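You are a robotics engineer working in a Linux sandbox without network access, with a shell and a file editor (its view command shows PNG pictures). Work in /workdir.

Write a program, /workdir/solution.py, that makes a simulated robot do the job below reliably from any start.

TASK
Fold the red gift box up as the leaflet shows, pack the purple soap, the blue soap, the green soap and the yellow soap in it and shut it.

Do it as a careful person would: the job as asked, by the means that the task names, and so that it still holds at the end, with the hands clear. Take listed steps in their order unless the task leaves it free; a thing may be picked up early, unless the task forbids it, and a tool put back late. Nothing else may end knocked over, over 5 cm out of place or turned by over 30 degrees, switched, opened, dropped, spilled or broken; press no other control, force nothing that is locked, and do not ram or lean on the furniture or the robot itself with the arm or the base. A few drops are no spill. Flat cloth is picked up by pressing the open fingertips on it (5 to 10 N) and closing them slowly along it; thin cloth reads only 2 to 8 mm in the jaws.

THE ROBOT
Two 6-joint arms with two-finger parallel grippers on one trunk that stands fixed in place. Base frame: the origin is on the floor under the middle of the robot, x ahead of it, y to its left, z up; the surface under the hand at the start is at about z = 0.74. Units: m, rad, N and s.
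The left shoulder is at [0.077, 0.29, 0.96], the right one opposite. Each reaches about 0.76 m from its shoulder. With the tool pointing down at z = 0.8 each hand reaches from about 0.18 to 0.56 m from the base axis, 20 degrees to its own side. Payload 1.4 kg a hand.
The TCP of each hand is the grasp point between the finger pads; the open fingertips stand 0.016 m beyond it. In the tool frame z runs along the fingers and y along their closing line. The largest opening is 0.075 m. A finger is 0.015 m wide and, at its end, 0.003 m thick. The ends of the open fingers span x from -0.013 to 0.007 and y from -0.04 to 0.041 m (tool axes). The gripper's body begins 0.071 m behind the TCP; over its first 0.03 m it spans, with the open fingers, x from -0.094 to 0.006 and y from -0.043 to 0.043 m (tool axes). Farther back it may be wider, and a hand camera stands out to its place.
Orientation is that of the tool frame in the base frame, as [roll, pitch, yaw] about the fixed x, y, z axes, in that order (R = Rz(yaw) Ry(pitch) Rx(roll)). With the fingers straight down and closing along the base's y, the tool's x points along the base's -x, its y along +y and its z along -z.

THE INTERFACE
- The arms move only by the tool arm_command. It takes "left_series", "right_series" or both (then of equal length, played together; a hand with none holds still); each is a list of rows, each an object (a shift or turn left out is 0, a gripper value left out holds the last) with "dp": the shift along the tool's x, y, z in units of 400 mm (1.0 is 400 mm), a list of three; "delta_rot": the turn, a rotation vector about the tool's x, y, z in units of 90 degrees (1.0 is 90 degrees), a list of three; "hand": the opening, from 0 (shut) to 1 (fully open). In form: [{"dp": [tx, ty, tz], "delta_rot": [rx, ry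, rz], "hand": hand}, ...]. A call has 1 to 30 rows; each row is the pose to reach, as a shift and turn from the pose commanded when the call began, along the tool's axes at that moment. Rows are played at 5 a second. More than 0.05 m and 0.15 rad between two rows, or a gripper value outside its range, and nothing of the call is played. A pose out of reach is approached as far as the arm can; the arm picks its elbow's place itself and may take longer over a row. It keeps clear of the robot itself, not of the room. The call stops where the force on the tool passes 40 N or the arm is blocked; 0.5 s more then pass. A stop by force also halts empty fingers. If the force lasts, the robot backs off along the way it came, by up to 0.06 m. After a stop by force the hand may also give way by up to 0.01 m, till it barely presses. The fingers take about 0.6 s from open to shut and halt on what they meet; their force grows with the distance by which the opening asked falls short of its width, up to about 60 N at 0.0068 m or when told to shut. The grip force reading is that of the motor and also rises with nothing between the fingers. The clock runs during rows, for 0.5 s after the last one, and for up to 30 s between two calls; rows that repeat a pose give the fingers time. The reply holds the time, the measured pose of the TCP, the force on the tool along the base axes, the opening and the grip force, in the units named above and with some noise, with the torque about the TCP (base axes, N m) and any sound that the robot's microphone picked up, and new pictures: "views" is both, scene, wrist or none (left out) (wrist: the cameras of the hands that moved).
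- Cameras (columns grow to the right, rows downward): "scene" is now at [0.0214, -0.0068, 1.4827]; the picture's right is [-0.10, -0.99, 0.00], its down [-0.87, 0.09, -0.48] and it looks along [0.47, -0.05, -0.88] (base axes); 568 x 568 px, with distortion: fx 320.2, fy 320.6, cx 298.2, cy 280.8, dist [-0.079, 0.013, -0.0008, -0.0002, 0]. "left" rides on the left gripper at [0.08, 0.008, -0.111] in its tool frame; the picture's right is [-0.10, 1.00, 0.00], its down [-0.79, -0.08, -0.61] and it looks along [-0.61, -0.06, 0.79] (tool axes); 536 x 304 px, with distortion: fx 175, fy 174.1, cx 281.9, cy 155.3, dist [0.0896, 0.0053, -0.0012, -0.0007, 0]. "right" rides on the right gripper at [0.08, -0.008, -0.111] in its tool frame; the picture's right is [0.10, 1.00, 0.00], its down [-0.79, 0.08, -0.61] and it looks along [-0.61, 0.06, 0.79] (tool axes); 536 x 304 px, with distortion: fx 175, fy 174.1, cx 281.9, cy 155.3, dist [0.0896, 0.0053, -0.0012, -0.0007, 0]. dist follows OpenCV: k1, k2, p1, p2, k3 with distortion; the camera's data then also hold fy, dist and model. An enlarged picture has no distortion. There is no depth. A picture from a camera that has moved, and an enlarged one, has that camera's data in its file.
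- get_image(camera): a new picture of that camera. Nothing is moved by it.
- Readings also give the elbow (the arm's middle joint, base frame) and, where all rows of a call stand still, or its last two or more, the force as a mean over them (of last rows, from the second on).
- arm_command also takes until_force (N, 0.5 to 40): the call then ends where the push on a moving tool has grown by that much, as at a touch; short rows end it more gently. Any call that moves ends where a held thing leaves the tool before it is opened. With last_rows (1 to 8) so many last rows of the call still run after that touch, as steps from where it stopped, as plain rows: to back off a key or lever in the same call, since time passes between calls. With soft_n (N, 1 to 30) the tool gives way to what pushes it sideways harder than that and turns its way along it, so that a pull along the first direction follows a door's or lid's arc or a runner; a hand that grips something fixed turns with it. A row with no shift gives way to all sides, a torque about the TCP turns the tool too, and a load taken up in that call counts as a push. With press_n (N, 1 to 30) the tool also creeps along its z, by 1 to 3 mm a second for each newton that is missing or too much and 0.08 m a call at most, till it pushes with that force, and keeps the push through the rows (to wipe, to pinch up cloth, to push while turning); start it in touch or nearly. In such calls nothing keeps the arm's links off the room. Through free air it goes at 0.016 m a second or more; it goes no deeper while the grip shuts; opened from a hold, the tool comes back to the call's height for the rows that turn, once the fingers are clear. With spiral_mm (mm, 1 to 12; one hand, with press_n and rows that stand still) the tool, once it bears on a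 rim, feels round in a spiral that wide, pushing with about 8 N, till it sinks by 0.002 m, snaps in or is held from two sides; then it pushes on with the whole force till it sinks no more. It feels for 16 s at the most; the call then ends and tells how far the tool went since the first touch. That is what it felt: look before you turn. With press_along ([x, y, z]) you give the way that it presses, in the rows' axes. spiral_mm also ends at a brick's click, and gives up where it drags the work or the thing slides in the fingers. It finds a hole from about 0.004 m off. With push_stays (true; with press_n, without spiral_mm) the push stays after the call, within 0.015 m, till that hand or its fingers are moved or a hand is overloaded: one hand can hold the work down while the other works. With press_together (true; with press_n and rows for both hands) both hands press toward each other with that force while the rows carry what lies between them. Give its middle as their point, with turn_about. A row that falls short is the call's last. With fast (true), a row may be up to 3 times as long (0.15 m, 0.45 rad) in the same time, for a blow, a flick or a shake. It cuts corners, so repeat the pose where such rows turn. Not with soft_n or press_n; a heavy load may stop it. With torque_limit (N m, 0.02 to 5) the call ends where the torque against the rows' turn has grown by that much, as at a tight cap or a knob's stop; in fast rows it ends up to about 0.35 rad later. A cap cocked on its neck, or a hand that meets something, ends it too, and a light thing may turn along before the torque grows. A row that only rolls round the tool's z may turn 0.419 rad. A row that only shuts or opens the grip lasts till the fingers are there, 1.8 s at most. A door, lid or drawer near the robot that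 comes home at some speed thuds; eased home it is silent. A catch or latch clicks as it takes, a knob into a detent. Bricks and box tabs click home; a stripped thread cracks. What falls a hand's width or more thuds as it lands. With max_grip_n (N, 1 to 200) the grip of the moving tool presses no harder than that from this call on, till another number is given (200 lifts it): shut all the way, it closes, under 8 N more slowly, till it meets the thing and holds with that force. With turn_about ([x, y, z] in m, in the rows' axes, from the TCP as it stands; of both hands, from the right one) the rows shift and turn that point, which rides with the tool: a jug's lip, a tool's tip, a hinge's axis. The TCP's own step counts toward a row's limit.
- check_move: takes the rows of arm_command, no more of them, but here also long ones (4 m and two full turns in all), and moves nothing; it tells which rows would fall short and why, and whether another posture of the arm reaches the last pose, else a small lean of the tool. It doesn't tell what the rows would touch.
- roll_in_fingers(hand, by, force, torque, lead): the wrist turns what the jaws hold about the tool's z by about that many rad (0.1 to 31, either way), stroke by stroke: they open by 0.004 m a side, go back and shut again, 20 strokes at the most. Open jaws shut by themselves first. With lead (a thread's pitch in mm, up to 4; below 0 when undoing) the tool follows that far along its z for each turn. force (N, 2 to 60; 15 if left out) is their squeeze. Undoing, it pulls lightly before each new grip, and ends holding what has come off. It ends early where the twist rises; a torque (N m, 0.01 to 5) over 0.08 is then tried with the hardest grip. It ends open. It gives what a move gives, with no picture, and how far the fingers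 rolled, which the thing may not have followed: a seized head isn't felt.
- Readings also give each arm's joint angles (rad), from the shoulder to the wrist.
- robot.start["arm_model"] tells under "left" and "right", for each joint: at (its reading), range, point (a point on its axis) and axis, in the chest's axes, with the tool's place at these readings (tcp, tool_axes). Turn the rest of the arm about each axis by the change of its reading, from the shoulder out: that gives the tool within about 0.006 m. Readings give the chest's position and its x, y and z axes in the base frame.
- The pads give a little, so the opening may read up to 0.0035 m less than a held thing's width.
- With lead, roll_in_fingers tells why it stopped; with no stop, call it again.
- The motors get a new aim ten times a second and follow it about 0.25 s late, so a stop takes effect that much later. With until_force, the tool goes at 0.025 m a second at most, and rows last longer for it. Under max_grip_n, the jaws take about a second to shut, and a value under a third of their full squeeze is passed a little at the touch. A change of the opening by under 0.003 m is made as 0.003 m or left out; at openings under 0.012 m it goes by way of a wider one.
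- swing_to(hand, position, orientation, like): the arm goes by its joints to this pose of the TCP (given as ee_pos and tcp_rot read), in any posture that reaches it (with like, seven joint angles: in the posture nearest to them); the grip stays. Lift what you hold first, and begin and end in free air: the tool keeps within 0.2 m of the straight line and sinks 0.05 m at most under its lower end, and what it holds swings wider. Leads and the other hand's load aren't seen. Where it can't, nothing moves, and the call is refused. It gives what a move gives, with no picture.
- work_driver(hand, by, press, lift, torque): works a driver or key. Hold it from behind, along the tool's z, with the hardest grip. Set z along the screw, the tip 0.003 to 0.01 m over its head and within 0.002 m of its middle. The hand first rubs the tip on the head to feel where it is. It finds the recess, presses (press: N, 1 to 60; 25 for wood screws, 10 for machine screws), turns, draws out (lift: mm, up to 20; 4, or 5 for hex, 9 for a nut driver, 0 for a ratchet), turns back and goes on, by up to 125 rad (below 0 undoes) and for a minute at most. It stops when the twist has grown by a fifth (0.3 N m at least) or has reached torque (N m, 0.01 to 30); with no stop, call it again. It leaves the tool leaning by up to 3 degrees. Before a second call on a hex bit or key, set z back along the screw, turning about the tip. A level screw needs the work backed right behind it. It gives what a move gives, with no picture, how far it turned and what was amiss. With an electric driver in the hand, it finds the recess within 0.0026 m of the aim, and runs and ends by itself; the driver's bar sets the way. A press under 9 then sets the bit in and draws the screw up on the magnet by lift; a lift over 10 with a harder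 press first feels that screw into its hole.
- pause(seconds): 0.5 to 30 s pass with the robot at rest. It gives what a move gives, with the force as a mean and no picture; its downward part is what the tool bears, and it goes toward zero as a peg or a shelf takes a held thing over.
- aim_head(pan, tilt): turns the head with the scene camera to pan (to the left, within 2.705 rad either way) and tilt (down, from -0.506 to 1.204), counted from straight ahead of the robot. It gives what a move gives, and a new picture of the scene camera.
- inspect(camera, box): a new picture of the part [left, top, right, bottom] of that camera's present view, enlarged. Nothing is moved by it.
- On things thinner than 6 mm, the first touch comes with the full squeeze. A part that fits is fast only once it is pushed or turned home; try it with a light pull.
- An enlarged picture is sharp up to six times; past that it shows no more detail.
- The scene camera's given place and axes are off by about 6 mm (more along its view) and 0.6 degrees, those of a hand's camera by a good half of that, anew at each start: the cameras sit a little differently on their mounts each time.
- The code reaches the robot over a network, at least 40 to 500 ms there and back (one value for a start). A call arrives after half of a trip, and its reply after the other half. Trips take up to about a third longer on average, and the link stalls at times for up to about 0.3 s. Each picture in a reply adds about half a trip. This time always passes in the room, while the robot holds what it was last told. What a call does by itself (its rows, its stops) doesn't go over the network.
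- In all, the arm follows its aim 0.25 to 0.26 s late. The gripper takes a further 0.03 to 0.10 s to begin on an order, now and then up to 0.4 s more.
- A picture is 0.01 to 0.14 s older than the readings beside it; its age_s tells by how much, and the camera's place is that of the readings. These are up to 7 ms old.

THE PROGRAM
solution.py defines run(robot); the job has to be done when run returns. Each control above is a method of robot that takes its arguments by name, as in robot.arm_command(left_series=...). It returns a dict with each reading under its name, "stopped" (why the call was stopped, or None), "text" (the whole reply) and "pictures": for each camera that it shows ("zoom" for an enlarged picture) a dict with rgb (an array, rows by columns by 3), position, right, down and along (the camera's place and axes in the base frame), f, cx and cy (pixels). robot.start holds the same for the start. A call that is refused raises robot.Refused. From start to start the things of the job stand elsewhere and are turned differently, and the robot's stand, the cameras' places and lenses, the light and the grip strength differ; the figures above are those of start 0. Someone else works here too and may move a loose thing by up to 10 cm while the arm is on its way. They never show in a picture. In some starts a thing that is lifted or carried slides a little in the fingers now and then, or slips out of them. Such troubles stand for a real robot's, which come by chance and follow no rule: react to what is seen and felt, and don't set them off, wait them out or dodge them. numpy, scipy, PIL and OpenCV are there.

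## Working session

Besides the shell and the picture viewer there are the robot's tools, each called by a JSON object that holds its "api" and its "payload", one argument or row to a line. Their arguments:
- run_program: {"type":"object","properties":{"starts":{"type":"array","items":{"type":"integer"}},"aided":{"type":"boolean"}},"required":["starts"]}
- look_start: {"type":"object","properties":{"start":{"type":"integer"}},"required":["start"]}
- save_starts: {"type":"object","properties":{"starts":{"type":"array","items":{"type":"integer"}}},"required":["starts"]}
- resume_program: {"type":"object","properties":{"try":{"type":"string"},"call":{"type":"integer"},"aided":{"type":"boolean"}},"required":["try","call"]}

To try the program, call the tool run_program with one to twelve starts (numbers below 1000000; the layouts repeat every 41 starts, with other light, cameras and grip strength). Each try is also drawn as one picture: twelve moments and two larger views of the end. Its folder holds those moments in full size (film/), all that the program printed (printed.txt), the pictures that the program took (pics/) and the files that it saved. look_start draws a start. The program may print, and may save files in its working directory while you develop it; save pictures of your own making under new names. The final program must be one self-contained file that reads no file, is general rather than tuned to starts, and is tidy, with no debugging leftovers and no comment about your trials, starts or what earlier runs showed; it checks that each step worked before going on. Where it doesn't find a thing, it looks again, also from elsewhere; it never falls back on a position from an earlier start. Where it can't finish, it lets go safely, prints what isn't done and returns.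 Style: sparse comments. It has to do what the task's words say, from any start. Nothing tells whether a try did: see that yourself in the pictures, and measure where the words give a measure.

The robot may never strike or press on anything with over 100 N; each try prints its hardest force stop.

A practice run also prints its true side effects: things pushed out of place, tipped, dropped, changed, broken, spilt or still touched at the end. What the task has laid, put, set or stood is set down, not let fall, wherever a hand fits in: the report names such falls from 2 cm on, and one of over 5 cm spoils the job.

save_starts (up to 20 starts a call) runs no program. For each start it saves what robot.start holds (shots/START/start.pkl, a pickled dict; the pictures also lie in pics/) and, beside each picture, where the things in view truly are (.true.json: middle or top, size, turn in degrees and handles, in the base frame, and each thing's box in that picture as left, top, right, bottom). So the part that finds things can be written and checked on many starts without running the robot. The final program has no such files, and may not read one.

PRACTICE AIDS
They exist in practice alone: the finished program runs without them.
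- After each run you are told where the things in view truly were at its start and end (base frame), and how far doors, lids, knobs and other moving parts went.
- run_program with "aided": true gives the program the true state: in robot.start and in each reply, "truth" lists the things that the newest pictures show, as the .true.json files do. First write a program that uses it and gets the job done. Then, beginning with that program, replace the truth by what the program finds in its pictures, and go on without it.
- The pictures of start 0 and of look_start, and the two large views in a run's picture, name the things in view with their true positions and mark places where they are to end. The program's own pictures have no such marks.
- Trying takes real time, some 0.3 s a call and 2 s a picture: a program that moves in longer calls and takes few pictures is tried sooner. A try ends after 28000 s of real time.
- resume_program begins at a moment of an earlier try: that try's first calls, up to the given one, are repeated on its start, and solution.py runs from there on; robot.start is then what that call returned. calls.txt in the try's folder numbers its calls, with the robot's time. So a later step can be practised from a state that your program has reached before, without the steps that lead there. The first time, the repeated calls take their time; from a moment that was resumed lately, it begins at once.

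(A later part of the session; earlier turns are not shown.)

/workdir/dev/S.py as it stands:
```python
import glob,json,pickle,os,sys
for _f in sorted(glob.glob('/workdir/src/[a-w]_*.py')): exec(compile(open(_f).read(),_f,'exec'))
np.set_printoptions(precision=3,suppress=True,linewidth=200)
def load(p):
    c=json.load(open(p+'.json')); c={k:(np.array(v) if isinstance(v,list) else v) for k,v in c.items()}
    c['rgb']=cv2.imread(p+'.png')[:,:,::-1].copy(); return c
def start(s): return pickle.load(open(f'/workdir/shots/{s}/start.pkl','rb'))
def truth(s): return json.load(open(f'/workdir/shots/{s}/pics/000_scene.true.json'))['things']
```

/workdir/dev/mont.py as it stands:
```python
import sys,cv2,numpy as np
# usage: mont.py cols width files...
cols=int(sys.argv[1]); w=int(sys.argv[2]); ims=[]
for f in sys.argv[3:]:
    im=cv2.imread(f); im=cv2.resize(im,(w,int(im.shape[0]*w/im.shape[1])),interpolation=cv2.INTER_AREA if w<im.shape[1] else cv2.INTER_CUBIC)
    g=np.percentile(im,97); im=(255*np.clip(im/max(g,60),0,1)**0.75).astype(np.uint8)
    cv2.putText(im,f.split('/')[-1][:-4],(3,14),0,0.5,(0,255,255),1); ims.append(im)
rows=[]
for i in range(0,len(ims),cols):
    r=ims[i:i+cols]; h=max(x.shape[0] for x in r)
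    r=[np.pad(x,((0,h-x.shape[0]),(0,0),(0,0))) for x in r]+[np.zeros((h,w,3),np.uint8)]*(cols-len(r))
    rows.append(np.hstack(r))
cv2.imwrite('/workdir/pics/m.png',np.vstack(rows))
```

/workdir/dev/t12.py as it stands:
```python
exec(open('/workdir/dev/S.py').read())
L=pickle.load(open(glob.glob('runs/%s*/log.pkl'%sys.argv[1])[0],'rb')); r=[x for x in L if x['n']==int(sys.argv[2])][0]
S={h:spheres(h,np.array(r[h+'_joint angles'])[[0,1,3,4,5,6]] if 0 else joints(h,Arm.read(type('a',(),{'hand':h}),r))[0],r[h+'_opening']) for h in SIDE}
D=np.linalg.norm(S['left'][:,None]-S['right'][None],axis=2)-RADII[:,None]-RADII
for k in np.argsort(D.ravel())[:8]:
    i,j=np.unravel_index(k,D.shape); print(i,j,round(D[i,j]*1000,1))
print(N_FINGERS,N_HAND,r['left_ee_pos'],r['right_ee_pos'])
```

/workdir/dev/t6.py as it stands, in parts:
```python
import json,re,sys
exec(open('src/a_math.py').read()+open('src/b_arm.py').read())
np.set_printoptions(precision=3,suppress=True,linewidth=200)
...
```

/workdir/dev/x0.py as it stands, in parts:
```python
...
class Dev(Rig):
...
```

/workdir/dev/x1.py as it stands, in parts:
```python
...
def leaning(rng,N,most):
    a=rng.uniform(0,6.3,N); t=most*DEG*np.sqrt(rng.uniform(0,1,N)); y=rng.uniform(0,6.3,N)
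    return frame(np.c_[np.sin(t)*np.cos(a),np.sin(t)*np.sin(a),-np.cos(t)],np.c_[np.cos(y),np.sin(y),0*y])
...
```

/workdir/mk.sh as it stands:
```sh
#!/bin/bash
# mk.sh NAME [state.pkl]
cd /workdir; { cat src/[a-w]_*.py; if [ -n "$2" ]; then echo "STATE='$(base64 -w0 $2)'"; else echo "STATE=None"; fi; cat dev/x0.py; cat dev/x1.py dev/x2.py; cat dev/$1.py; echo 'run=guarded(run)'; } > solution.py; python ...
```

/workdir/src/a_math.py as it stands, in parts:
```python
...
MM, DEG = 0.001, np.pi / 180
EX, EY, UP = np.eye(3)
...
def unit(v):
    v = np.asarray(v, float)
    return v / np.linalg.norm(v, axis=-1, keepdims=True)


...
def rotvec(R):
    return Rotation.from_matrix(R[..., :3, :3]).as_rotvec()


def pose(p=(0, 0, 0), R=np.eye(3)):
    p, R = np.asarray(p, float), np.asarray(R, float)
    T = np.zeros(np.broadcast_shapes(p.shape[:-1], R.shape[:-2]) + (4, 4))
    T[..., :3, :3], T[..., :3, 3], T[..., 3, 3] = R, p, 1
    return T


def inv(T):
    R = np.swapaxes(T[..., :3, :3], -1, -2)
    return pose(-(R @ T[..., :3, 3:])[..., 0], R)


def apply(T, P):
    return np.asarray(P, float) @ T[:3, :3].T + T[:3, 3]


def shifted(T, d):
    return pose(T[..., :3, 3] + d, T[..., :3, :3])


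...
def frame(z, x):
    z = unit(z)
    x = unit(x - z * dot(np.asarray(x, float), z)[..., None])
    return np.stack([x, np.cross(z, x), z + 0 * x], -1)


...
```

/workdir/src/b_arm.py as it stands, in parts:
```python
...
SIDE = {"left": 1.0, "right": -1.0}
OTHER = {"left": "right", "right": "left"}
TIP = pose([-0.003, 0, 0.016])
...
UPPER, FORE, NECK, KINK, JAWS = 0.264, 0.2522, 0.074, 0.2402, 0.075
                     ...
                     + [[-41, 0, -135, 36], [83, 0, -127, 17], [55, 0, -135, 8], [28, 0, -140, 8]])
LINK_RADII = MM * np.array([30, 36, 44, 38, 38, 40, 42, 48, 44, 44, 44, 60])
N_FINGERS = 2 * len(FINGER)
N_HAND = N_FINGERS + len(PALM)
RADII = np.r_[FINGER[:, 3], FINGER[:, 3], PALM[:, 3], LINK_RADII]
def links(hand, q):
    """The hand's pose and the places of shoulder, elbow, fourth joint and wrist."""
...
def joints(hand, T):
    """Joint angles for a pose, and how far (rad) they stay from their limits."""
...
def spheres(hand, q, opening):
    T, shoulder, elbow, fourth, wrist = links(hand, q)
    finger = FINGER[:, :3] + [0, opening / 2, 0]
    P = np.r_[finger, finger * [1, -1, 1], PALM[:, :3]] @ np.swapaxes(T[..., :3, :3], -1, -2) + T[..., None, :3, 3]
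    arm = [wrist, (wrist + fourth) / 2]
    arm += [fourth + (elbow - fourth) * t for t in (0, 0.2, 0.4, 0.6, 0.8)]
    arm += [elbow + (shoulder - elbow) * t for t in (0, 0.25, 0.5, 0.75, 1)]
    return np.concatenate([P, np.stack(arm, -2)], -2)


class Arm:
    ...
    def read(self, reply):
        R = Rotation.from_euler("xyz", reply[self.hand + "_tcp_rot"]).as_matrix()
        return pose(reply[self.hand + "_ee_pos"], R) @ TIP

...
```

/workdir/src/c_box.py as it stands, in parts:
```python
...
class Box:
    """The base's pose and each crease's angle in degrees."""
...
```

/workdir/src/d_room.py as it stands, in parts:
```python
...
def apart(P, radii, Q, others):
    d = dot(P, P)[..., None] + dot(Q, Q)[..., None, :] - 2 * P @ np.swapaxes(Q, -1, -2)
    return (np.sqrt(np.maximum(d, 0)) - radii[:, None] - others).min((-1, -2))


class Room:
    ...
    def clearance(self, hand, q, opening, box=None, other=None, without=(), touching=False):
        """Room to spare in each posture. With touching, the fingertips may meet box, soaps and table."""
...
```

View /workdir/runs/030_start26/film.png

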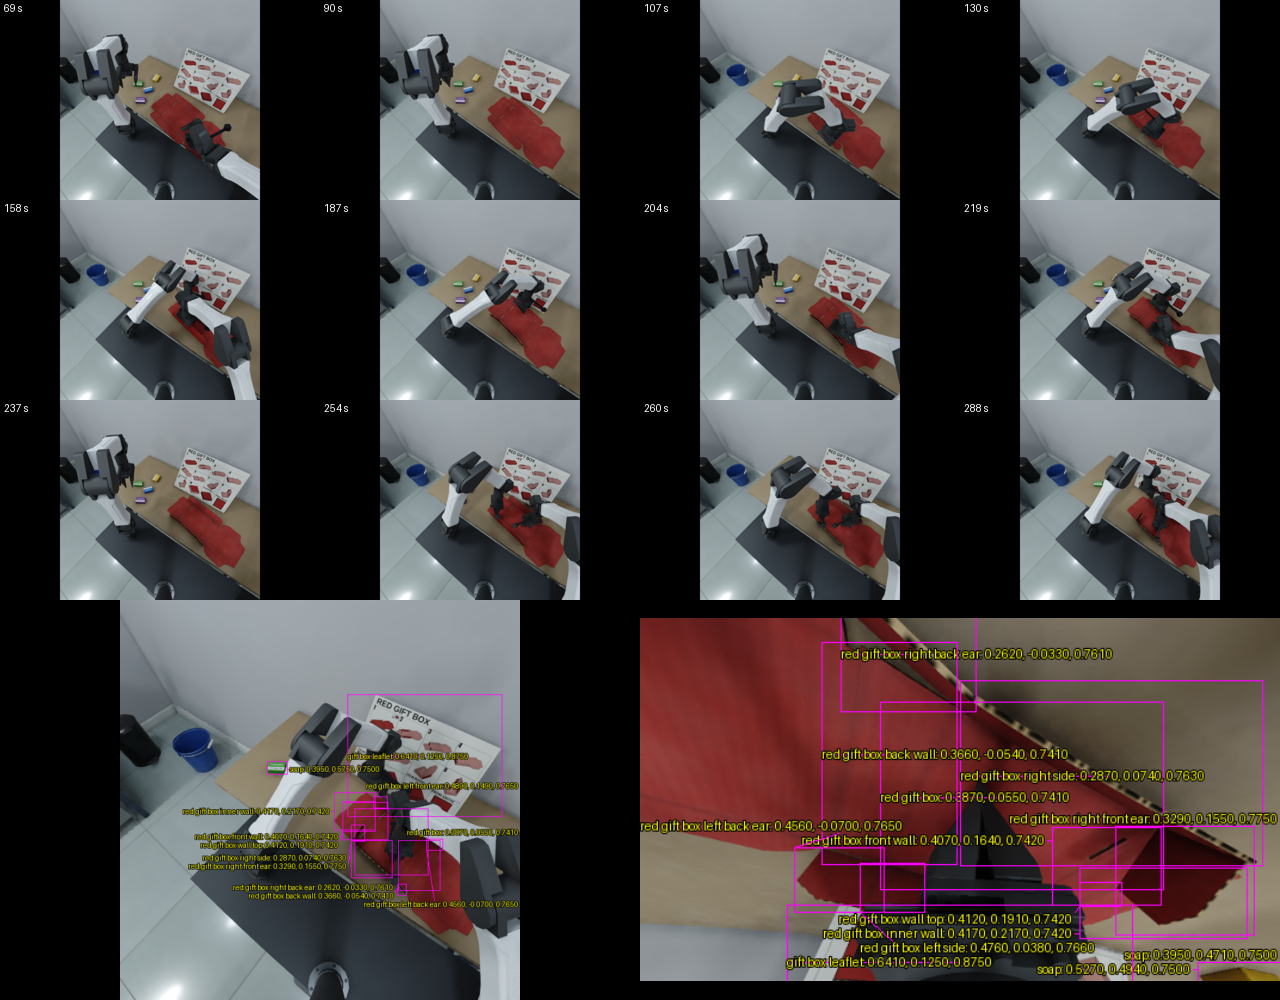

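```bash
cd /workdir; python - <<'E'
exec(open('/workdir/dev/S.py').read())
L=pickle.load(open('runs/030_start26/log.pkl','rb'))
for r in L[-3:]: print(r['n'],r['text'][:900],'\n')
E
tail -3 runs/030_start26/calls.txt | cut -c1-600; python dev/mont.py 1 900 runs/030_start26/film/11_288s.png
```

```text
139 clock: 283.8
left_ee_pos: [0.53, 0.1457, 0.8278]
left_tcp_rot: [-3.039, -0.159, -1.813]
left_force: [-4.1, 0.8, -0.1]
left_wrist_torque: [0.02, 0.03, 0.02]
left_opening: 0.0
left_grip_force: 42.5
left_joint angles: [0.173, 0.901, 0.0, 1.176, 0.97, 1.405, 1.517]
left_elbow: [0.283, 0.2608, 1.124]
right_ee_pos: [0.3256, 0.0137, 0.7601]
right_tcp_rot: [-3.063, 0.046, -2.88]
right_force: [1.0, 0.6, 10.3]
right_wrist_torque: [-0.02, 0.02, -0.02]
right_opening: 0.0
right_grip_force: 38.6
right_joint angles: [0.845, 0.906, 0.0, 1.407, 0.834, 1.662, 0.586]
right_elbow: [0.2111, -0.1298, 1.1231]
left joints allow a turn about the tool's z of: [3.665, -0.524]
chest position: [0.0001, 0.0001, 0.9599]
chest axes: [[1.0, 0.0, 0.0001], [0.0, 1.0, 0.0], [-0.0001, 0.0, 1.0]]
head pan, tilt: [0.613, 1.0] 

140 clock: 285.5
left_ee_pos: [0.5309, 0.146, 0.7863]
left_tcp_rot: [-3.039, -0.161, -1.813]
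left_force: [0.1, 1.1, 0.9]
left_wrist_torque: [0.0, 0.02, 0.05]
left_opening: 0.0
left_grip_force: 42.2
left_joint angles: [0.173, 0.965, 0.0, 1.229, 0.855, 1.405, 1.517]
left_elbow: [0.2931, 0.2591, 1.1099]
right_ee_pos: [0.3256, 0.0138, 0.7601]
right_tcp_rot: [-3.063, 0.046, -2.88]
right_force: [0.3, -0.4, 11.3]
right_wrist_torque: [0.01, 0.02, 0.0]
right_opening: 0.0
right_grip_force: 38.1
right_joint angles: [0.845, 0.906, 0.0, 1.407, 0.834, 1.662, 0.586]
right_elbow: [0.2111, -0.1298, 1.1231]
left joints allow a turn about the tool's z of: [3.665, -0.524]
chest position: [0.0001, 0.0001, 0.9599]
chest axes: [[1.0, 0.0, 0.0001], [0.0, 1.0, 0.0], [-0.0001, 0.0, 1.0]]
head pan, tilt: [0.613, 1.0] 

141 clock: 287.3
left_ee_pos: [0.4956, 0.1539, 0.7945]
left_tcp_rot: [-3.048, -0.168, -1.812]
left_force: [3.1, -1.0, -1.2]
left_wrist_torque: [0.01, -0.05, 0.03]
left_opening: 0.0
left_grip_force: 42.4
left_joint angles: [0.166, 0.82, 0.0, 1.466, 0.771, 1.398, 1.511]
left_elbow: [0.2699, 0.2652, 1.14]
left hand out of reach, approached as far as the arm can: row 4 (row 4: the arm would meet the other arm; short by 0.005 m and 0.0 rad)
right_ee_pos: [0.3253, 0.0147, 0.76]
right_tcp_rot: [-3.063, 0.049, -2.879]
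right_force: [-1.6, -2.9, 11.0]
right_wrist_torque: [0.08, 0.04, 0.05]
right_opening: 0.0
right_grip_force: 38.6
right_joint angles: [0.848, 0.906, 0.0, 1.407, 0.833, 1.663, 0.588]
right_elbow: [0.21, -0.1291, 1.123]
left joints allow a turn about the tool's z of: [0.0, -0.524]
right joints allow a turn about the tool's z of: [1.396, -2.793]
chest position: [0.0001, 0.0001, 0.9599]
che 

139 283.8 s arm_command
140 285.5 s arm_command
141 287.3 s arm_command
```

View /workdir/pics/m.png

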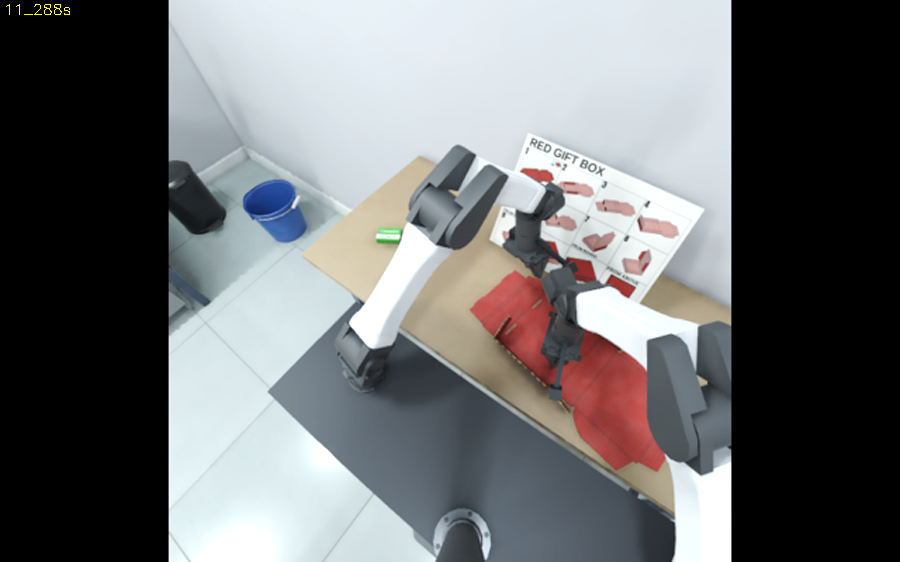

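```bash
cd /workdir; cat > dev/p8.py <<'E'
import re
def run(robot):
    b=Dev(robot); b.box=Box(pose([5,5,5])); rng=np.random.default_rng(1); out=[]
    def rows(h,Ts):
        o=[]
        for T in Ts:
            st=inv(b.asked[h]@inv(TIP))@T@inv(TIP); o.append({'dp':(st[:3,3]/0.4).tolist(),'delta_rot':(rotvec(st)/(np.pi/2)).tolist(),'hand':W[h]/JAWS})
        return o
    def sample(h):
        while True:
            T=pose(rng.uniform([0.27,-0.12,0.75],[0.52,0.12,0.83],(50,3)),leaning(rng,50,45)); q,room=joints(h,T); T=T[room>0.15]; 
            T=T[b.room.clearance(h,joints(h,T)[0],0.075,touching=True)>0.0] if len(T) else T
            if len(T): return T[0]
    for it in range(260):
        W={h:rng.choice([0,0.03,0.07]) for h in SIDE}
        while True:
            h=rng.choice(list(SIDE)); o=OTHER[h]; A=sample(h); O=sample(o); SO=spheres(o,joints(o,O)[0],W[o])
            d=unit(np.array([rng.uniform(-1,0.6),SIDE[h],rng.uniform(0,0.4)])); path=shifted(A,np.linspace(0.3,0,31)[:,None]*d); q,room=joints(h,path)
            c=apart(spheres(h,q,W[h]),RADII,SO,RADII); i=np.flatnonzero(c>0.12); j=np.flatnonzero(c<-0.01)
            if not len(i) or not len(j) or i[-1]>j[0]: continue
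            i,j=i[-1],j[0]
            if room[i:j+1].min()>0.05 and b.room.clearance(h,q[i:j+1],0.075,touching=True).min()>0: break
        t=robot.check_move(**{h+'_series':rows(h,[shifted(b.asked[h],[0,0.15*SIDE[h],0]),path[i],path[i],path[j]]),o+'_series':rows(o,[shifted(b.asked[o],[0,0.15*SIDE[o],0]),shifted(O,[0,0.03*SIDE[o],0.02]),O,O])})['text']
        out.append((h,path[i],path[j],O,W,t))
        if it<4: print(t[:400])
    pickle.dump(out,open('probe.pkl','wb'))
E
./mk.sh p8
```

```text
(no output)
```

{"api": "run_program", "payload": {
  "starts": [26],
  "aided": true
}}

```text
start 26: the program ran to its end; ended at 115 s after 260 calls; force stops 0; side effects: none; picture: runs/031_start26/film.png
truly, at the start (base frame, m): red gift box middle [0.345, 0.168, 0.741], turned 169.0 degrees; soap middle [0.288, 0.456, 0.75], turned -57.0 degrees; red gift box inside top [0.345, 0.166, 0.743], turned 169.0 degrees; soap middle [0.395, 0.471, 0.75], turned 144.0 degrees; soap middle [0.395, 0.575, 0.75], turned -58.0 degrees; soap middle [0.527, 0.494, 0.75], turned -169.0 degrees; red gift box back wall middle [0.325, 0.059, 0.741], turned to -0.0 degrees (shut 90.0, open 0.0); red gift box lid middle [0.305, -0.045, 0.741], turned to 0.0 degrees (shut 90.0, open 0.0); red gift box right back ear middle [0.211, 0.081, 0.741], turned to 0.0 degrees (shut 90.0, open 0.0); red gift box right lid wing middle [0.201, -0.028, 0.741], turned to 0.0 degrees (shut 90.0, open 0.0); red gift box left lid wing middle [0.408, -0.068, 0.741], turned to 0.0 degrees (shut 90.0, open 0.0); red gift box lid flap middle [0.286, -0.144, 0.741], turned to 0.0 degrees (shut 90.0, open 0.0); red gift box right side middle [0.231, 0.189, 0.741], turned to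 0.0 degrees (shut 90.0, open 0.0); red gift box left back ear middle [0.438, 0.038, 0.741], turned to 0.0 degrees (shut 90.0, open 0.0); red gift box left side middle [0.459, 0.146, 0.741], turned to 0.0 degrees (shut 90.0, open 0.0); red gift box front wall middle [0.366, 0.276, 0.741], turned to -0.0 degrees (shut 90.0, open 0.0)
truly, at the end (base frame, m): red gift box middle [0.345, 0.168, 0.741], turned 169.0 degrees; soap middle [0.288, 0.456, 0.75], turned -57.0 degrees; red gift box inside top [0.345, 0.166, 0.743], turned 169.0 degrees; soap middle [0.395, 0.471, 0.75], turned 144.0 degrees; soap middle [0.395, 0.575, 0.75], turned -58.0 degrees; soap middle [0.527, 0.494, 0.75], turned -169.0 degrees; red gift box back wall middle [0.325, 0.059, 0.741], turned to -0.0 degrees (shut 90.0, open 0.0); red gift box lid middle [0.305, -0.045, 0.741], turned to 0.0 degrees (shut 90.0, open 0.0); red gift box right back ear middle [0.211, 0.081, 0.741], turned to 0.0 degrees (shut 90.0, open 0.0); red gift box right lid wing middle [0.201, -0.028, 0.741], turned to 0.0 degrees (shut 90.0, open 0.0); red gift box left lid wing middle [0.408, -0.068, 0.741], turned to 0.0 degrees (shut 90.0, open 0.0); red gift box lid flap middle [0.286, -0.144, 0.741], turned to 0.0 degrees (shut 90.0, open 0.0); red gift box left back ear middle [0.438, 0.038, 0.741], turned to 0.0 degrees (shut 90.0, open 0.0); red gift box right side middle [0.231, 0.189, 0.741], turned to 0.0 degrees (shut 90.0, open 0.0); red gift box left side middle [0.459, 0.146, 0.741], turned to 0.0 degrees (shut 90.0, open 0.0); red gift box front wall middle [0.366, 0.276, 0.741], turned to -0.0 degrees (shut 90.0, open 0.0)
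truly, parts that move: red gift box back wall turns from 90 (shut) to 0 (open) degrees: -0 at the start, -0 to -0 on the way, -0 at the end; red gift box lid turns from 90 (shut) to 0 (open) degrees: 0 at the start, 0 to 0 on the way, 0 at the end; red gift box right back ear turns from 90 (shut) to 0 (open) degrees: 0 at the start, 0 to 0 on the way, 0 at the end; red gift box right lid wing turns from 90 (shut) to 0 (open) degrees: 0 at the start, 0 to 0 on the way, 0 at the end; red gift box left lid wing turns from 90 (shut) to 0 (open) degrees: 0 at the start, 0 to 0 on the way, 0 at the end; red gift box lid flap turns from 90 (shut) to 0 (open) degrees: 0 at the start, 0 to 0 on the way, 0 at the end; red gift box right side turns from 90 (shut) to 0 (open) degrees: 0 at the start, 0 to 0 on the way, 0 at the end; red gift box left back ear turns from 90 (shut) to 0 (open) degrees: 0 at the start, 0 to 0 on the way, 0 at the end
left hand would fall short: row 4 (row 4: the arm would meet the other arm; short by 0.055 m and 0.0 rad; no clear posture reaches the last pose from here)
every row is in reach
every row is in reach
every row is in reach
```

```bash
cd /workdir; cat > dev/t13.py <<'E'
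exec(open('/workdir/dev/S.py').read())
import re,collections
D=pickle.load(open('runs/031_start26/probe.pkl','rb')); R=[]; free=[]
for h,A,B,O,W,t in D:
    o=OTHER[h]; SO=spheres(o,joints(o,O)[0],W[o])
    m=re.fullmatch(h+r' hand would fall short: row 4 \(row 4: the arm would meet the other arm; short by ([\d.]+) m.*',t,re.S)
    if m:
        s=float(m[1]); T=shifted(B,s*unit(A[:3,3]-B[:3,3]))
    elif t.startswith('every'): T=B
    else: print(t[:150]); continue
    S=spheres(h,joints(h,T)[0],W[h]); d=np.linalg.norm(S[:,None]-SO[None],axis=2)-RADII[:,None]-RADII
    i,j=np.unravel_index(d.argmin(),d.shape)
    (R if m else free).append((d.min()*1000,i,j,h,T,O,W))
print(len(R),len(free)); print(np.percentile([r[0] for r in R],[0,10,25,50,75,90,100]))
for r in sorted(R,key=lambda r:-r[0])[:30]: print(round(r[0]),r[1],r[2],r[3][0],end=' | ')
pickle.dump((R,free),open('dev/probe.pkl','wb'))
E
python dev/t13.py
```

```text
left hand would fall short: row 2, 3, 4 (row 2: the arm would meet the robot's body; short by 0.395 m and 0.436 rad; no clear posture reaches the last
left hand would fall short: row 2, 3, 4 (row 2: the arm would meet the robot's body; short by 0.103 m and 0.14 rad; no clear posture reaches the last 
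left hand would fall short: row 2, 3, 4 (row 2: the arm would meet the robot's body; short by 0.17 m and 0.227 rad; no clear posture reaches the last 
left hand would fall short: row 2, 3, 4 (row 2: the arm would meet the robot's body; short by 0.369 m and 0.122 rad; no clear posture reaches the last
left hand would fall short: row 2, 3, 4 (row 2: the arm would meet the robot's body; short by 0.234 m and 0.175 rad; no clear posture reaches the last
left hand would fall short: row 2, 3, 4 (row 2: the arm would meet the robot's body; short by 0.232 m and 0.332 rad; no clear posture reaches the last
left hand would fall short: row 2, 3, 4 (row 2: the arm would meet the robot's body; short by 0.153 m and 0.105 rad; no clear posture reaches the last
left hand would fall short: row 2, 3, 4 (row 2: the arm would meet the robot's body; short by 0.331 m and 0.384 rad; no clear posture reaches the last
left hand would fall short: row 2, 3, 4 (row 2: the arm would meet the robot's body; short by 0.154 m and 0.227 rad; no clear posture reaches the last
left hand would fall short: row 2, 3, 4 (row 2: the arm would meet the robot's body; short by 0.311 m and 0.105 rad; no clear posture reaches the last
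left hand would fall short: row 2, 3, 4 (row 2: the arm would meet the robot's body; short by 0.226 m and 0.157 rad; no clear posture reaches the last
161 88
[-12.664  -6.04    1.159  20.055  37.014  51.482  82.298]
82 0 27 r | 76 36 11 l | 74 40 36 l | 73 29 44 l | 71 36 45 l | 70 36 44 l | 69 0 38 r | 69 40 45 r | 64 29 45 l | 62 44 36 l | 60 38 45 r | 58 32 43 l | 56 36 39 l | 55 38 14 l | 55 36 44 r | 53 36 19 r | 51 44 45 l | 51 36 43 l | 50 35 14 l | 50 14 43 r | 50 29 36 r | 49 1 36 r | 48 30 38 l | 48 30 37 l | 48 38 38 r | 47 14 43 r | 47 40 38 r | 46 15 14 l | 45 29 38 r | 45 43 45 r | 
```

```bash
cd /workdir; python - <<'E'
exec(open('/workdir/dev/S.py').read())
import collections
R,F=pickle.load(open('dev/probe.pkl','rb'))
print(collections.Counter(r[3] for r in R),collections.Counter(r[3] for r in F))
print([(round(r[0]),int(r[1]),int(r[2])) for r in F])
print([(round(r[0]),int(r[1]),int(r[2])) for r in sorted(R,key=lambda r:r[0])[:60]])
E
```

```text
Counter({np.str_('right'): 83, np.str_('left'): 78}) Counter({np.str_('right'): 46, np.str_('left'): 42})
[(-11, 13, 30), (-13, 26, 38), (-14, 37, 30), (-11, 14, 35), (-11, 40, 35), (-15, 29, 31), (-13, 23, 11), (-13, 33, 40), (-18, 40, 38), (-14, 13, 14), (-16, 40, 32), (-11, 8, 12), (-14, 29, 38), (-10, 11, 27), (-19, 35, 40), (-10, 38, 37), (-11, 37, 14), (-13, 30, 36), (-19, 39, 40), (-14, 14, 37), (-11, 40, 30), (-12, 12, 30), (-13, 36, 40), (-14, 35, 40), (-15, 13, 14), (-17, 21, 40), (-14, 8, 13), (-10, 23, 10), (-10, 36, 28), (-13, 26, 36), (-13, 38, 29), (-11, 40, 30), (-10, 27, 29), (-11, 25, 36), (-13, 38, 30), (-10, 14, 25), (-13, 29, 13), (-16, 27, 32), (-13, 40, 39), (-14, 25, 24), (-13, 29, 36), (-15, 40, 13), (-16, 33, 14), (-15, 40, 7), (-14, 36, 40), (-15, 35, 29), (-15, 2, 37), (-15, 40, 40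), (-13, 12, 38), (-11, 23, 11), (-15, 38, 36), (-19, 40, 39), (-13, 22, 36), (-13, 27, 14), (-13, 37, 38), (-12, 28, 30), (-12, 40, 30), (-15, 29, 40), (-13, 29, 40), (-11, 13, 32), (-10, 38, 11), (-10, 31, 40), (-12, 25, 37), (-14, 26, 38), (-11, 29, 41), (-10, 14, 26), (-12, 40, 36), (-15, 37, 26), (-11, 9, 29), (-14, 36, 29), (-10, 8, 30), (-14, 13, 40), (-11, 40, 38), (-16, 38, 40), (-13, 28, 8), (-10, 38, 27), (-15, 27, 40), (-13, 29, 40), (-12, 29, 23), (-14, 26, 32), (-13, 38, 40), (-11, 27, 28), (-18, 14, 13), (-14, 40, 39), (-12, 40, 39), (-14, 37, 40), (-16, 13, 38), (-13, 28, 40)]
[(-13, 32, 14), (-12, 14, 35), (-11, 12, 14), (-10, 40, 38), (-10, 25, 37), (-9, 14, 29), (-9, 2, 29), (-9, 8, 13), (-8, 36, 38), (-8, 7, 12), (-8, 14, 29), (-8, 30, 7), (-8, 29, 33), (-7, 38, 30), (-7, 45, 47), (-6, 14, 35), (-6, 24, 42), (-5, 32, 36), (-4, 37, 29), (-4, 15, 25), (-4, 39, 40), (-4, 36, 26), (-4, 32, 30), (-4, 7, 30), (-4, 39, 29), (-3, 10, 38), (-3, 48, 45), (-3, 12, 29), (-3, 37, 32), (-2, 27, 5), (-2, 39, 40), (-2, 40, 11), (-2, 40, 45), (-1, 41, 38), (-1, 8, 36), (-1, 29, 38), (-1, 13, 38), (-1, 38, 35), (0, 35, 32), (1, 14, 33), (1, 36, 38), (1, 44, 40), (1, 12, 37), (2, 36, 36), (2, 11, 14), (2, 28, 32), (3, 37, 29), (3, 40, 32), (4, 11, 38), (5, 40, 14), (5, 39, 40), (7, 1, 14), (7, 40, 40), (7, 29, 14), (7, 29, 33), (8, 38, 38), (8, 36, 30), (9, 45, 45), (9, 13, 40), (9, 39, 40)]
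```

```bash
cd /workdir; cat > dev/t14.py <<'E'
exec(open('/workdir/dev/S.py').read())
R,F=pickle.load(open('dev/probe.pkl','rb'))
G=np.array([[x,y,z] for x in(-120,-80,-41,0,40,83) for y in(-40,0,40) for z in(0,-40,-80,-120,-160)])*MM
names=[str((g*1000).round().astype(int).tolist()) for g in G]+['wrist','mid','fourth','f.2','f.4','f.6','f.8','elbow']
def pts(h,T):
    S=spheres(h,joints(h,T)[0],0); return np.r_[apply(T,G),S[N_HAND:N_HAND+8]]
def dm(r):
    h=r[3]; a,b=pts(h,r[4]),pts(OTHER[h],r[5]); d=np.linalg.norm(a[:,None]-b[None],axis=2); return np.minimum(d,d.T)
DB=np.array([dm(r) for r in R]); DF=np.array([dm(r) for r in F]); th=np.minimum(DB.min(0),DF.min(0)); left=np.ones(len(R),bool)
for it in range(12):
    c=((DB-th)[left]<0.006).sum(0); i,j=np.unravel_index(c.argmax(),c.shape); print(names[i],names[j],round(th[i,j]*1000),c.max()); left&=(DB[:,i,j]-th[i,j])>=0.006
print(left.sum())
for r in sorted(R,key=lambda r:-r[0])[:12]:
    h=r[3]; print(round(r[0]),h,joints(h,r[4])[0].round(2),joints(OTHER[h],r[5])[0].round(2),(r[4][:3,3]*1000).round(),(r[5][:3,3]*1000).round(),r[6])
E
python dev/t14.py
```

```text
[-120, 0, -80] [-80, 0, -120] 24 7
[-120, -40, 0] [-80, 0, -160] 57 5
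[-120, -40, -40] [-80, -40, -120] 28 5
[-120, -40, -160] [0, 0, -120] 28 5
[-120, 40, -40] [40, -40, -40] 38 5
[-80, 0, -120] [-80, 40, 0] 32 5
[-80, 40, -160] wrist 69 5
[-120, 0, -80] [-120, 40, -160] 33 4
[-80, -40, -120] [0, 0, -160] 49 4
[-80, -40, -120] [83, -40, -80] 29 4
[-80, 0, -40] [-41, -40, -120] 29 4
[-80, 40, -120] [0, 40, 0] 44 4
104
82 right [ 0.35  0.98  0.95  0.82  1.14 -0.33] [0.64 0.98 1.23 1.   2.11 1.4 ] [556. -54. 839.] [454.  82. 757.] {'left': np.float64(0.07), 'right': np.float64(0.03)}
76 left [0.46 0.14 2.47 0.51 2.35 0.09] [1.05 0.63 1.78 0.36 2.22 1.67] [293. 325. 835.] [362.  73. 804.] {'left': np.float64(0.0), 'right': np.float64(0.07)}
74 left [0.25 0.4  1.75 0.74 1.5  0.2 ] [ 0.92  0.88  1.44  0.67  0.98 -1.42] [428. 186. 863.] [291. 119. 757.] {'left': np.float64(0.03), 'right': np.float64(0.0)}
73 left [-0.11  0.48  1.85  1.18  0.9  -0.86] [ 0.95  1.14  0.78  1.3   1.93 -0.84] [321. 239. 861.] [404.  24. 813.] {'left': np.float64(0.07), 'right': np.float64(0.03)}
71 left [0.46 0.56 1.87 0.18 1.11 0.03] [ 0.58  0.82  1.47  1.34  1.13 -0.7 ] [429.  26. 813.] [275. -96. 817.] {'left': np.float64(0.0), 'right': np.float64(0.07)}
70 left [ 0.45  0.3   2.07  0.21  1.27 -1.22] [ 0.78  0.63  1.83  0.74  1.83 -0.67] [447.  91. 854.] [ 346. -115.  781.] {'left': np.float64(0.0), 'right': np.float64(0.0)}
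69 right [0.22 0.47 2.   0.41 0.83 0.32] [ 0.94  0.83  1.57  1.09  2.13 -0.51] [377. -95. 837.] [338. 110. 806.] {'left': np.float64(0.07), 'right': np.float64(0.0)}
69 right [0.01 0.56 1.55 0.62 1.51 1.09] [0.91 1.11 0.91 1.17 1.91 0.92] [ 545. -245.  872.] [370. -50. 769.] {'left': np.float64(0.0), 'right': np.float64(0.07)}
64 left [ 0.23  0.56  1.99  0.54  0.92 -0.51] [ 0.91  0.94  1.44  1.31  1.67 -1.21] [353. 134. 780.] [289. -97. 774.] {'left': np.float64(0.07), 'right': np.float64(0.0)}
62 left [ 0.63  0.62  1.99  0.73  2.3  -1.25] [ 0.69  0.5   2.05  0.03  1.48 -1.18] [392. 245. 817.] [424. -27. 791.] {'left': np.float64(0.0), 'right': np.float64(0.07)}
60 right [ 0.3   0.39  1.94  0.29  1.52 -0.37] [0.85 1.02 1.2  1.18 1.69 0.18] [ 474. -177.  834.] [315.  30. 760.] {'left': np.float64(0.07), 'right': np.float64(0.03)}
58 left [ 0.84  0.1   2.35  0.51  1.72 -1.54] [0.85 0.85 1.3  1.13 2.01 0.41] [305. 127. 827.] [363. -54. 813.] {'left': np.float64(0.0), 'right': np.float64(0.07)}
```

```bash
cd /workdir; python - <<'E'
exec(open('/workdir/dev/S.py').read())
import re
D=pickle.load(open('runs/031_start26/probe.pkl','rb')); out=[]
for h,A,B,O,W,t in D:
    m=re.fullmatch(h+r' hand would fall short: row 4 \(row 4: the arm would meet the other arm; short by ([\d.]+) m.*',t,re.S)
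    if m: out.append((round(np.linalg.norm(A[:3,3]-B[:3,3])*1000),round(float(m[1])*1000)))
print(sorted(out)[:120])
E
```

```text
[(140, 13), (140, 18), (140, 18), (140, 21), (140, 41), (140, 44), (140, 44), (140, 49), (140, 51), (140, 51), (140, 55), (140, 67), (140, 89), (150, 3), (150, 3), (150, 6), (150, 8), (150, 11), (150, 11), (150, 12), (150, 14), (150, 15), (150, 17), (150, 17), (150, 21), (150, 24), (150, 25), (150, 26), (150, 38), (150, 41), (150, 45), (150, 46), (150, 48), (150, 48), (150, 50), (150, 53), (150, 55), (150, 57), (150, 59), (150, 61), (150, 61), (150, 64), (150, 69), (150, 72), (150, 74), (150, 81), (150, 83), (150, 91), (150, 98), (160, 4), (160, 5), (160, 5), (160, 6), (160, 8), (160, 13), (160, 17), (160, 33), (160, 40), (160, 41), (160, 41), (160, 43), (160, 43), (160, 46), (160, 49), (160, 49), (160, 49), (160, 51), (160, 52), (160, 54), (160, 55), (160, 59), (160, 66), (160, 71), (160, 74), (160, 81), (170, 7), (170, 13), (170, 13), (170, 15), (170, 16), (170, 26), (170, 29), (170, 36), (170, 37), (170, 55), (170, 61), (170, 63), (170, 67), (170, 72), (170, 85), (170, 86), (170, 89), (170, 89), (170, 92), (170, 92), (170, 92), (180, 4), (180, 7), (180, 11), (180, 18), (180, 30), (180, 32), (180, 33), (180, 33), (180, 34), (180, 37), (180, 40), (180, 44), (180, 46), (180, 57), (180, 60), (180, 65), (180, 73), (180, 90), (180, 95), (180, 112), (190, 5), (190, 6), (190, 13), (190, 15)]
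```

```bash
cd /workdir; cat > dev/t15.py <<'E'
exec(open('/workdir/dev/S.py').read())
R,F=pickle.load(open('dev/probe.pkl','rb'))
def frames_(h,T):
    q=joints(h,T)[0]; T,sh,el,fo,wr=links(h,q); u=unit(wr-fo); out=unit((wr-[0.06,0.3*SIDE[h],0])*[1,1,0]); ac=np.cross(UP,out); x0=np.cross(ac,u)
    return np.array([T,pose(wr,frame(T[:3,2],x0)),pose(wr,frame(u,x0)),pose(fo,frame(fo-el,np.cross(ac,fo-el)))])
A=np.array([frames_(r[3],r[4]) for r in R+F]); B=np.array([frames_(OTHER[r[3]],r[5]) for r in R+F]); nb=len(R)
def dist(fr,P):
    a=(A[:,fr,:3,:3]@P[:,:3,None])[...,0]+A[:,fr,:3,3]; b=(B[:,fr,:3,:3]@P[:,:3,None])[...,0]+B[:,fr,:3,3]
    return (np.linalg.norm(a[:,:,None]-b[:,None],axis=3)-P[:,3,None]-P[:,3]).min((1,2))
def res(x,fr,x0):
    d=dist(fr,x.reshape(-1,4)); d[nb:]=np.minimum(d[nb:],0); return np.r_[d/0.004,(x-x0)/0.05]
rng=np.random.default_rng(int(sys.argv[1])); best=None
base=[(0,[-10,0,-25,15]),(0,[-30,0,-70,30]),(0,[-41,0,-120,40]),(0,[83,0,-127,10]),(2,[0,0,0,35]),(2,[0,0,-74,44]),(3,[0,0,-60,40]),(3,[0,0,-130,40])]
fr=np.array([b[0] for b in base]); P=np.array([b[1] for b in base])*MM
for it in range(6):
    tries=[]
    for k in range(25):
        f=rng.integers(0,4); p=np.r_[rng.normal(0,0.05,3)+([-0.04,0,-0.1] if f==0 else 0),0.03]; fr2=np.r_[fr,f]; x0=np.r_[P.ravel(),p]
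        s=least_squares(res,x0,args=(fr2,x0),loss='soft_l1',max_nfev=12); tries.append((s.cost,fr2,s.x.reshape(-1,4)))
    c,fr,P=min(tries,key=lambda t:t[0]); d=dist(fr,P); print(round(c),np.percentile(d[:nb]*1000,[0,10,50,90,100]).round(),(d[nb:].min()*1000).round())
print(np.c_[fr,(P*1000).round()])
E
time python dev/t15.py 0
```

```text
Traceback (most recent call last):
  File "/workdir/dev/t15.py", line 19, in <module>
    s=least_squares(res,x0,args=(fr2,x0),loss='soft_l1',max_nfev=12); tries.append((s.cost,fr2,s.x.reshape(-1,4)))
  File "/workdir/dev/t15.py", line 11, in res
    d=dist(fr,x.reshape(-1,4)); d[nb:]=np.minimum(d[nb:],0); return np.r_[d/0.004,(x-x0)/0.05]
  File "/workdir/dev/t15.py", line 8, in dist
    a=(A[:,fr,:3,:3]@P[:,:3,None])[...,0]+A[:,fr,:3,3]; b=(B[:,fr,:3,:3]@P[:,:3,None])[...,0]+B[:,fr,:3,3]
      ~~~~~~~~~~~~~~~~~~~~~~~~~~~~~~~~~~~^~~~~~~~~~~~~
ValueError: operands could not be broadcast together with shapes (249,9,3) (9,249,3) 

real	0m0.438s
user	0m0.609s
sys	0m0.032s
```

```bash
cd /workdir; sed -i 's/A\[:,fr,:3,3\]/A[:,fr][...,:3,3]/; s/B\[:,fr,:3,3\]/B[:,fr][...,:3,3]/' dev/t15.py; export OMP_NUM_THREADS=1; (timeout 500 python dev/t15.py 0 > /tmp/a0 & timeout 500 python dev/t15.py 1 > /tmp/a1; wait); cat /tmp/a0 /tmp/a1
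```

```text
201 [-24.  -7.   1.  15.  38.] -21.0
152 [-16.  -6.   0.  11.  36.] -22.0
108 [-15.  -7.   1.   8.  23.] -20.0
96 [-13.  -6.   1.   7.  26.] -10.0
85 [-21.  -5.   0.   5.  26.] -11.0
69 [-22.  -5.   0.   5.  20.] -8.0
[[   0.   30.   54.  -14.   -7.]
 [   0.   -9.   20.  -89.   23.]
 [   0.  -64.   -8.  -98.   32.]
 [   0.  136.   -0. -161.    4.]
 [   2.  -77.   -2.  -11.   28.]
 [   2.  -19.   -0.  -73.   48.]
 [   3.   15.   63.  -50.    3.]
 [   3.   -4.   13. -117.   37.]
 [   2.   48. -159.  -12.   -1.]
 [   0.  -39.   -1. -163.   29.]
 [   2.  -69. -107.   36.   -6.]
 [   0.  -97.  -76.  -60.   -9.]
 [   0. -132.   88.  -60.   -6.]
 [   2.  -75.   -2.   10.   30.]]
209 [-11.  -6.   1.  19.  50.] -19.0
172 [-11.  -5.   1.  12.  50.] -22.0
155 [-10.  -5.   0.  10.  48.] -24.0
137 [-14.  -5.   0.   8.  33.] -20.0
115 [-18.  -5.   0.   9.  29.] -13.0
98 [-16.  -6.   0.   8.  26.] -9.0
[[   0.   42.   63.   -0.    8.]
 [   0.  -10.   13. -103.   21.]
 [   0.  -76.  -11. -115.   21.]
 [   0.   81.   -6. -137.   11.]
 [   2.  -77.    0.   -1.   31.]
 [   2.   -0.    5.  -59.   44.]
 [   3.  -13.    5.  -60.   39.]
 [   3.   12.    3.  -95.   35.]
 [   0.  -44. -107.  -40.    1.]
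 [   2.  -65.  -74.  -44.   -2.]
 [   1.  -70.   25.  -68.   17.]
 [   2.   14. -126.   29.   -2.]
 [   0.  -99.   13.  -38.    9.]
 [   2.  -39.   83.   78.   11.]]
```

```bash
cd /workdir; python - <<'E'
import re
s=open('src/b_arm.py').read()
s=s.replace("LINK_RADII = MM * np.array([30, 36, 44,","LINK_RADII = MM * np.array([33, 33, 30, 36, 46,")
s=s.replace("    arm = [wrist, (wrist + fourth) / 2]\n","    motor = unit(np.cross(wrist - fourth, np.cross(UP, shoulder - [0.06, 0.3 * SIDE[hand], 0])))\n    arm = [wrist + 0.078 * motor, wrist + 0.04 * motor, wrist, (wrist + fourth) / 2]\n")
open('src/b_arm.py','w').write(s)
E
python dev/t13.py | tail -3; python dev/t12.py 030 141;  python dev/t12.py 030 97
```

```text
161 88
[-23.968 -10.917  -7.833  -2.737   3.912   8.436  33.5  ]
33 36 43 l | 28 14 43 r | 25 40 47 r | 24 43 33 r | 21 43 47 r | 18 29 44 l | 18 29 44 l | 17 43 8 l | 16 36 43 r | 16 8 43 r | 16 38 43 l | 14 12 43 r | 14 26 43 l | 14 14 36 r | 10 43 47 r | 8 26 43 l | 8 43 43 l | 8 12 43 r | 8 29 43 l | 8 44 29 r | 8 37 43 r | 7 38 43 l | 7 43 47 r | 7 40 43 r | 7 43 36 l | 7 29 43 l | 7 1 14 r | 7 43 36 l | 7 44 40 r | 7 43 29 l | 40 43 14.2
41 43 35.4
40 44 44.3
42 43 54.3
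32 43 68.8
41 44 70.9
40 38 78.2
31 43 79.0
30 43 [0.4956, 0.1539, 0.7945] [0.3253, 0.0147, 0.76]
56 38 279.1
56 43 281.2
56 37 288.7
56 44 291.3
56 14 291.7
56 36 300.2
56 39 300.7
56 29 300.7
30 43 [0.25, 0.4655, 0.968] [0.3157, -0.0115, 0.7486]
```

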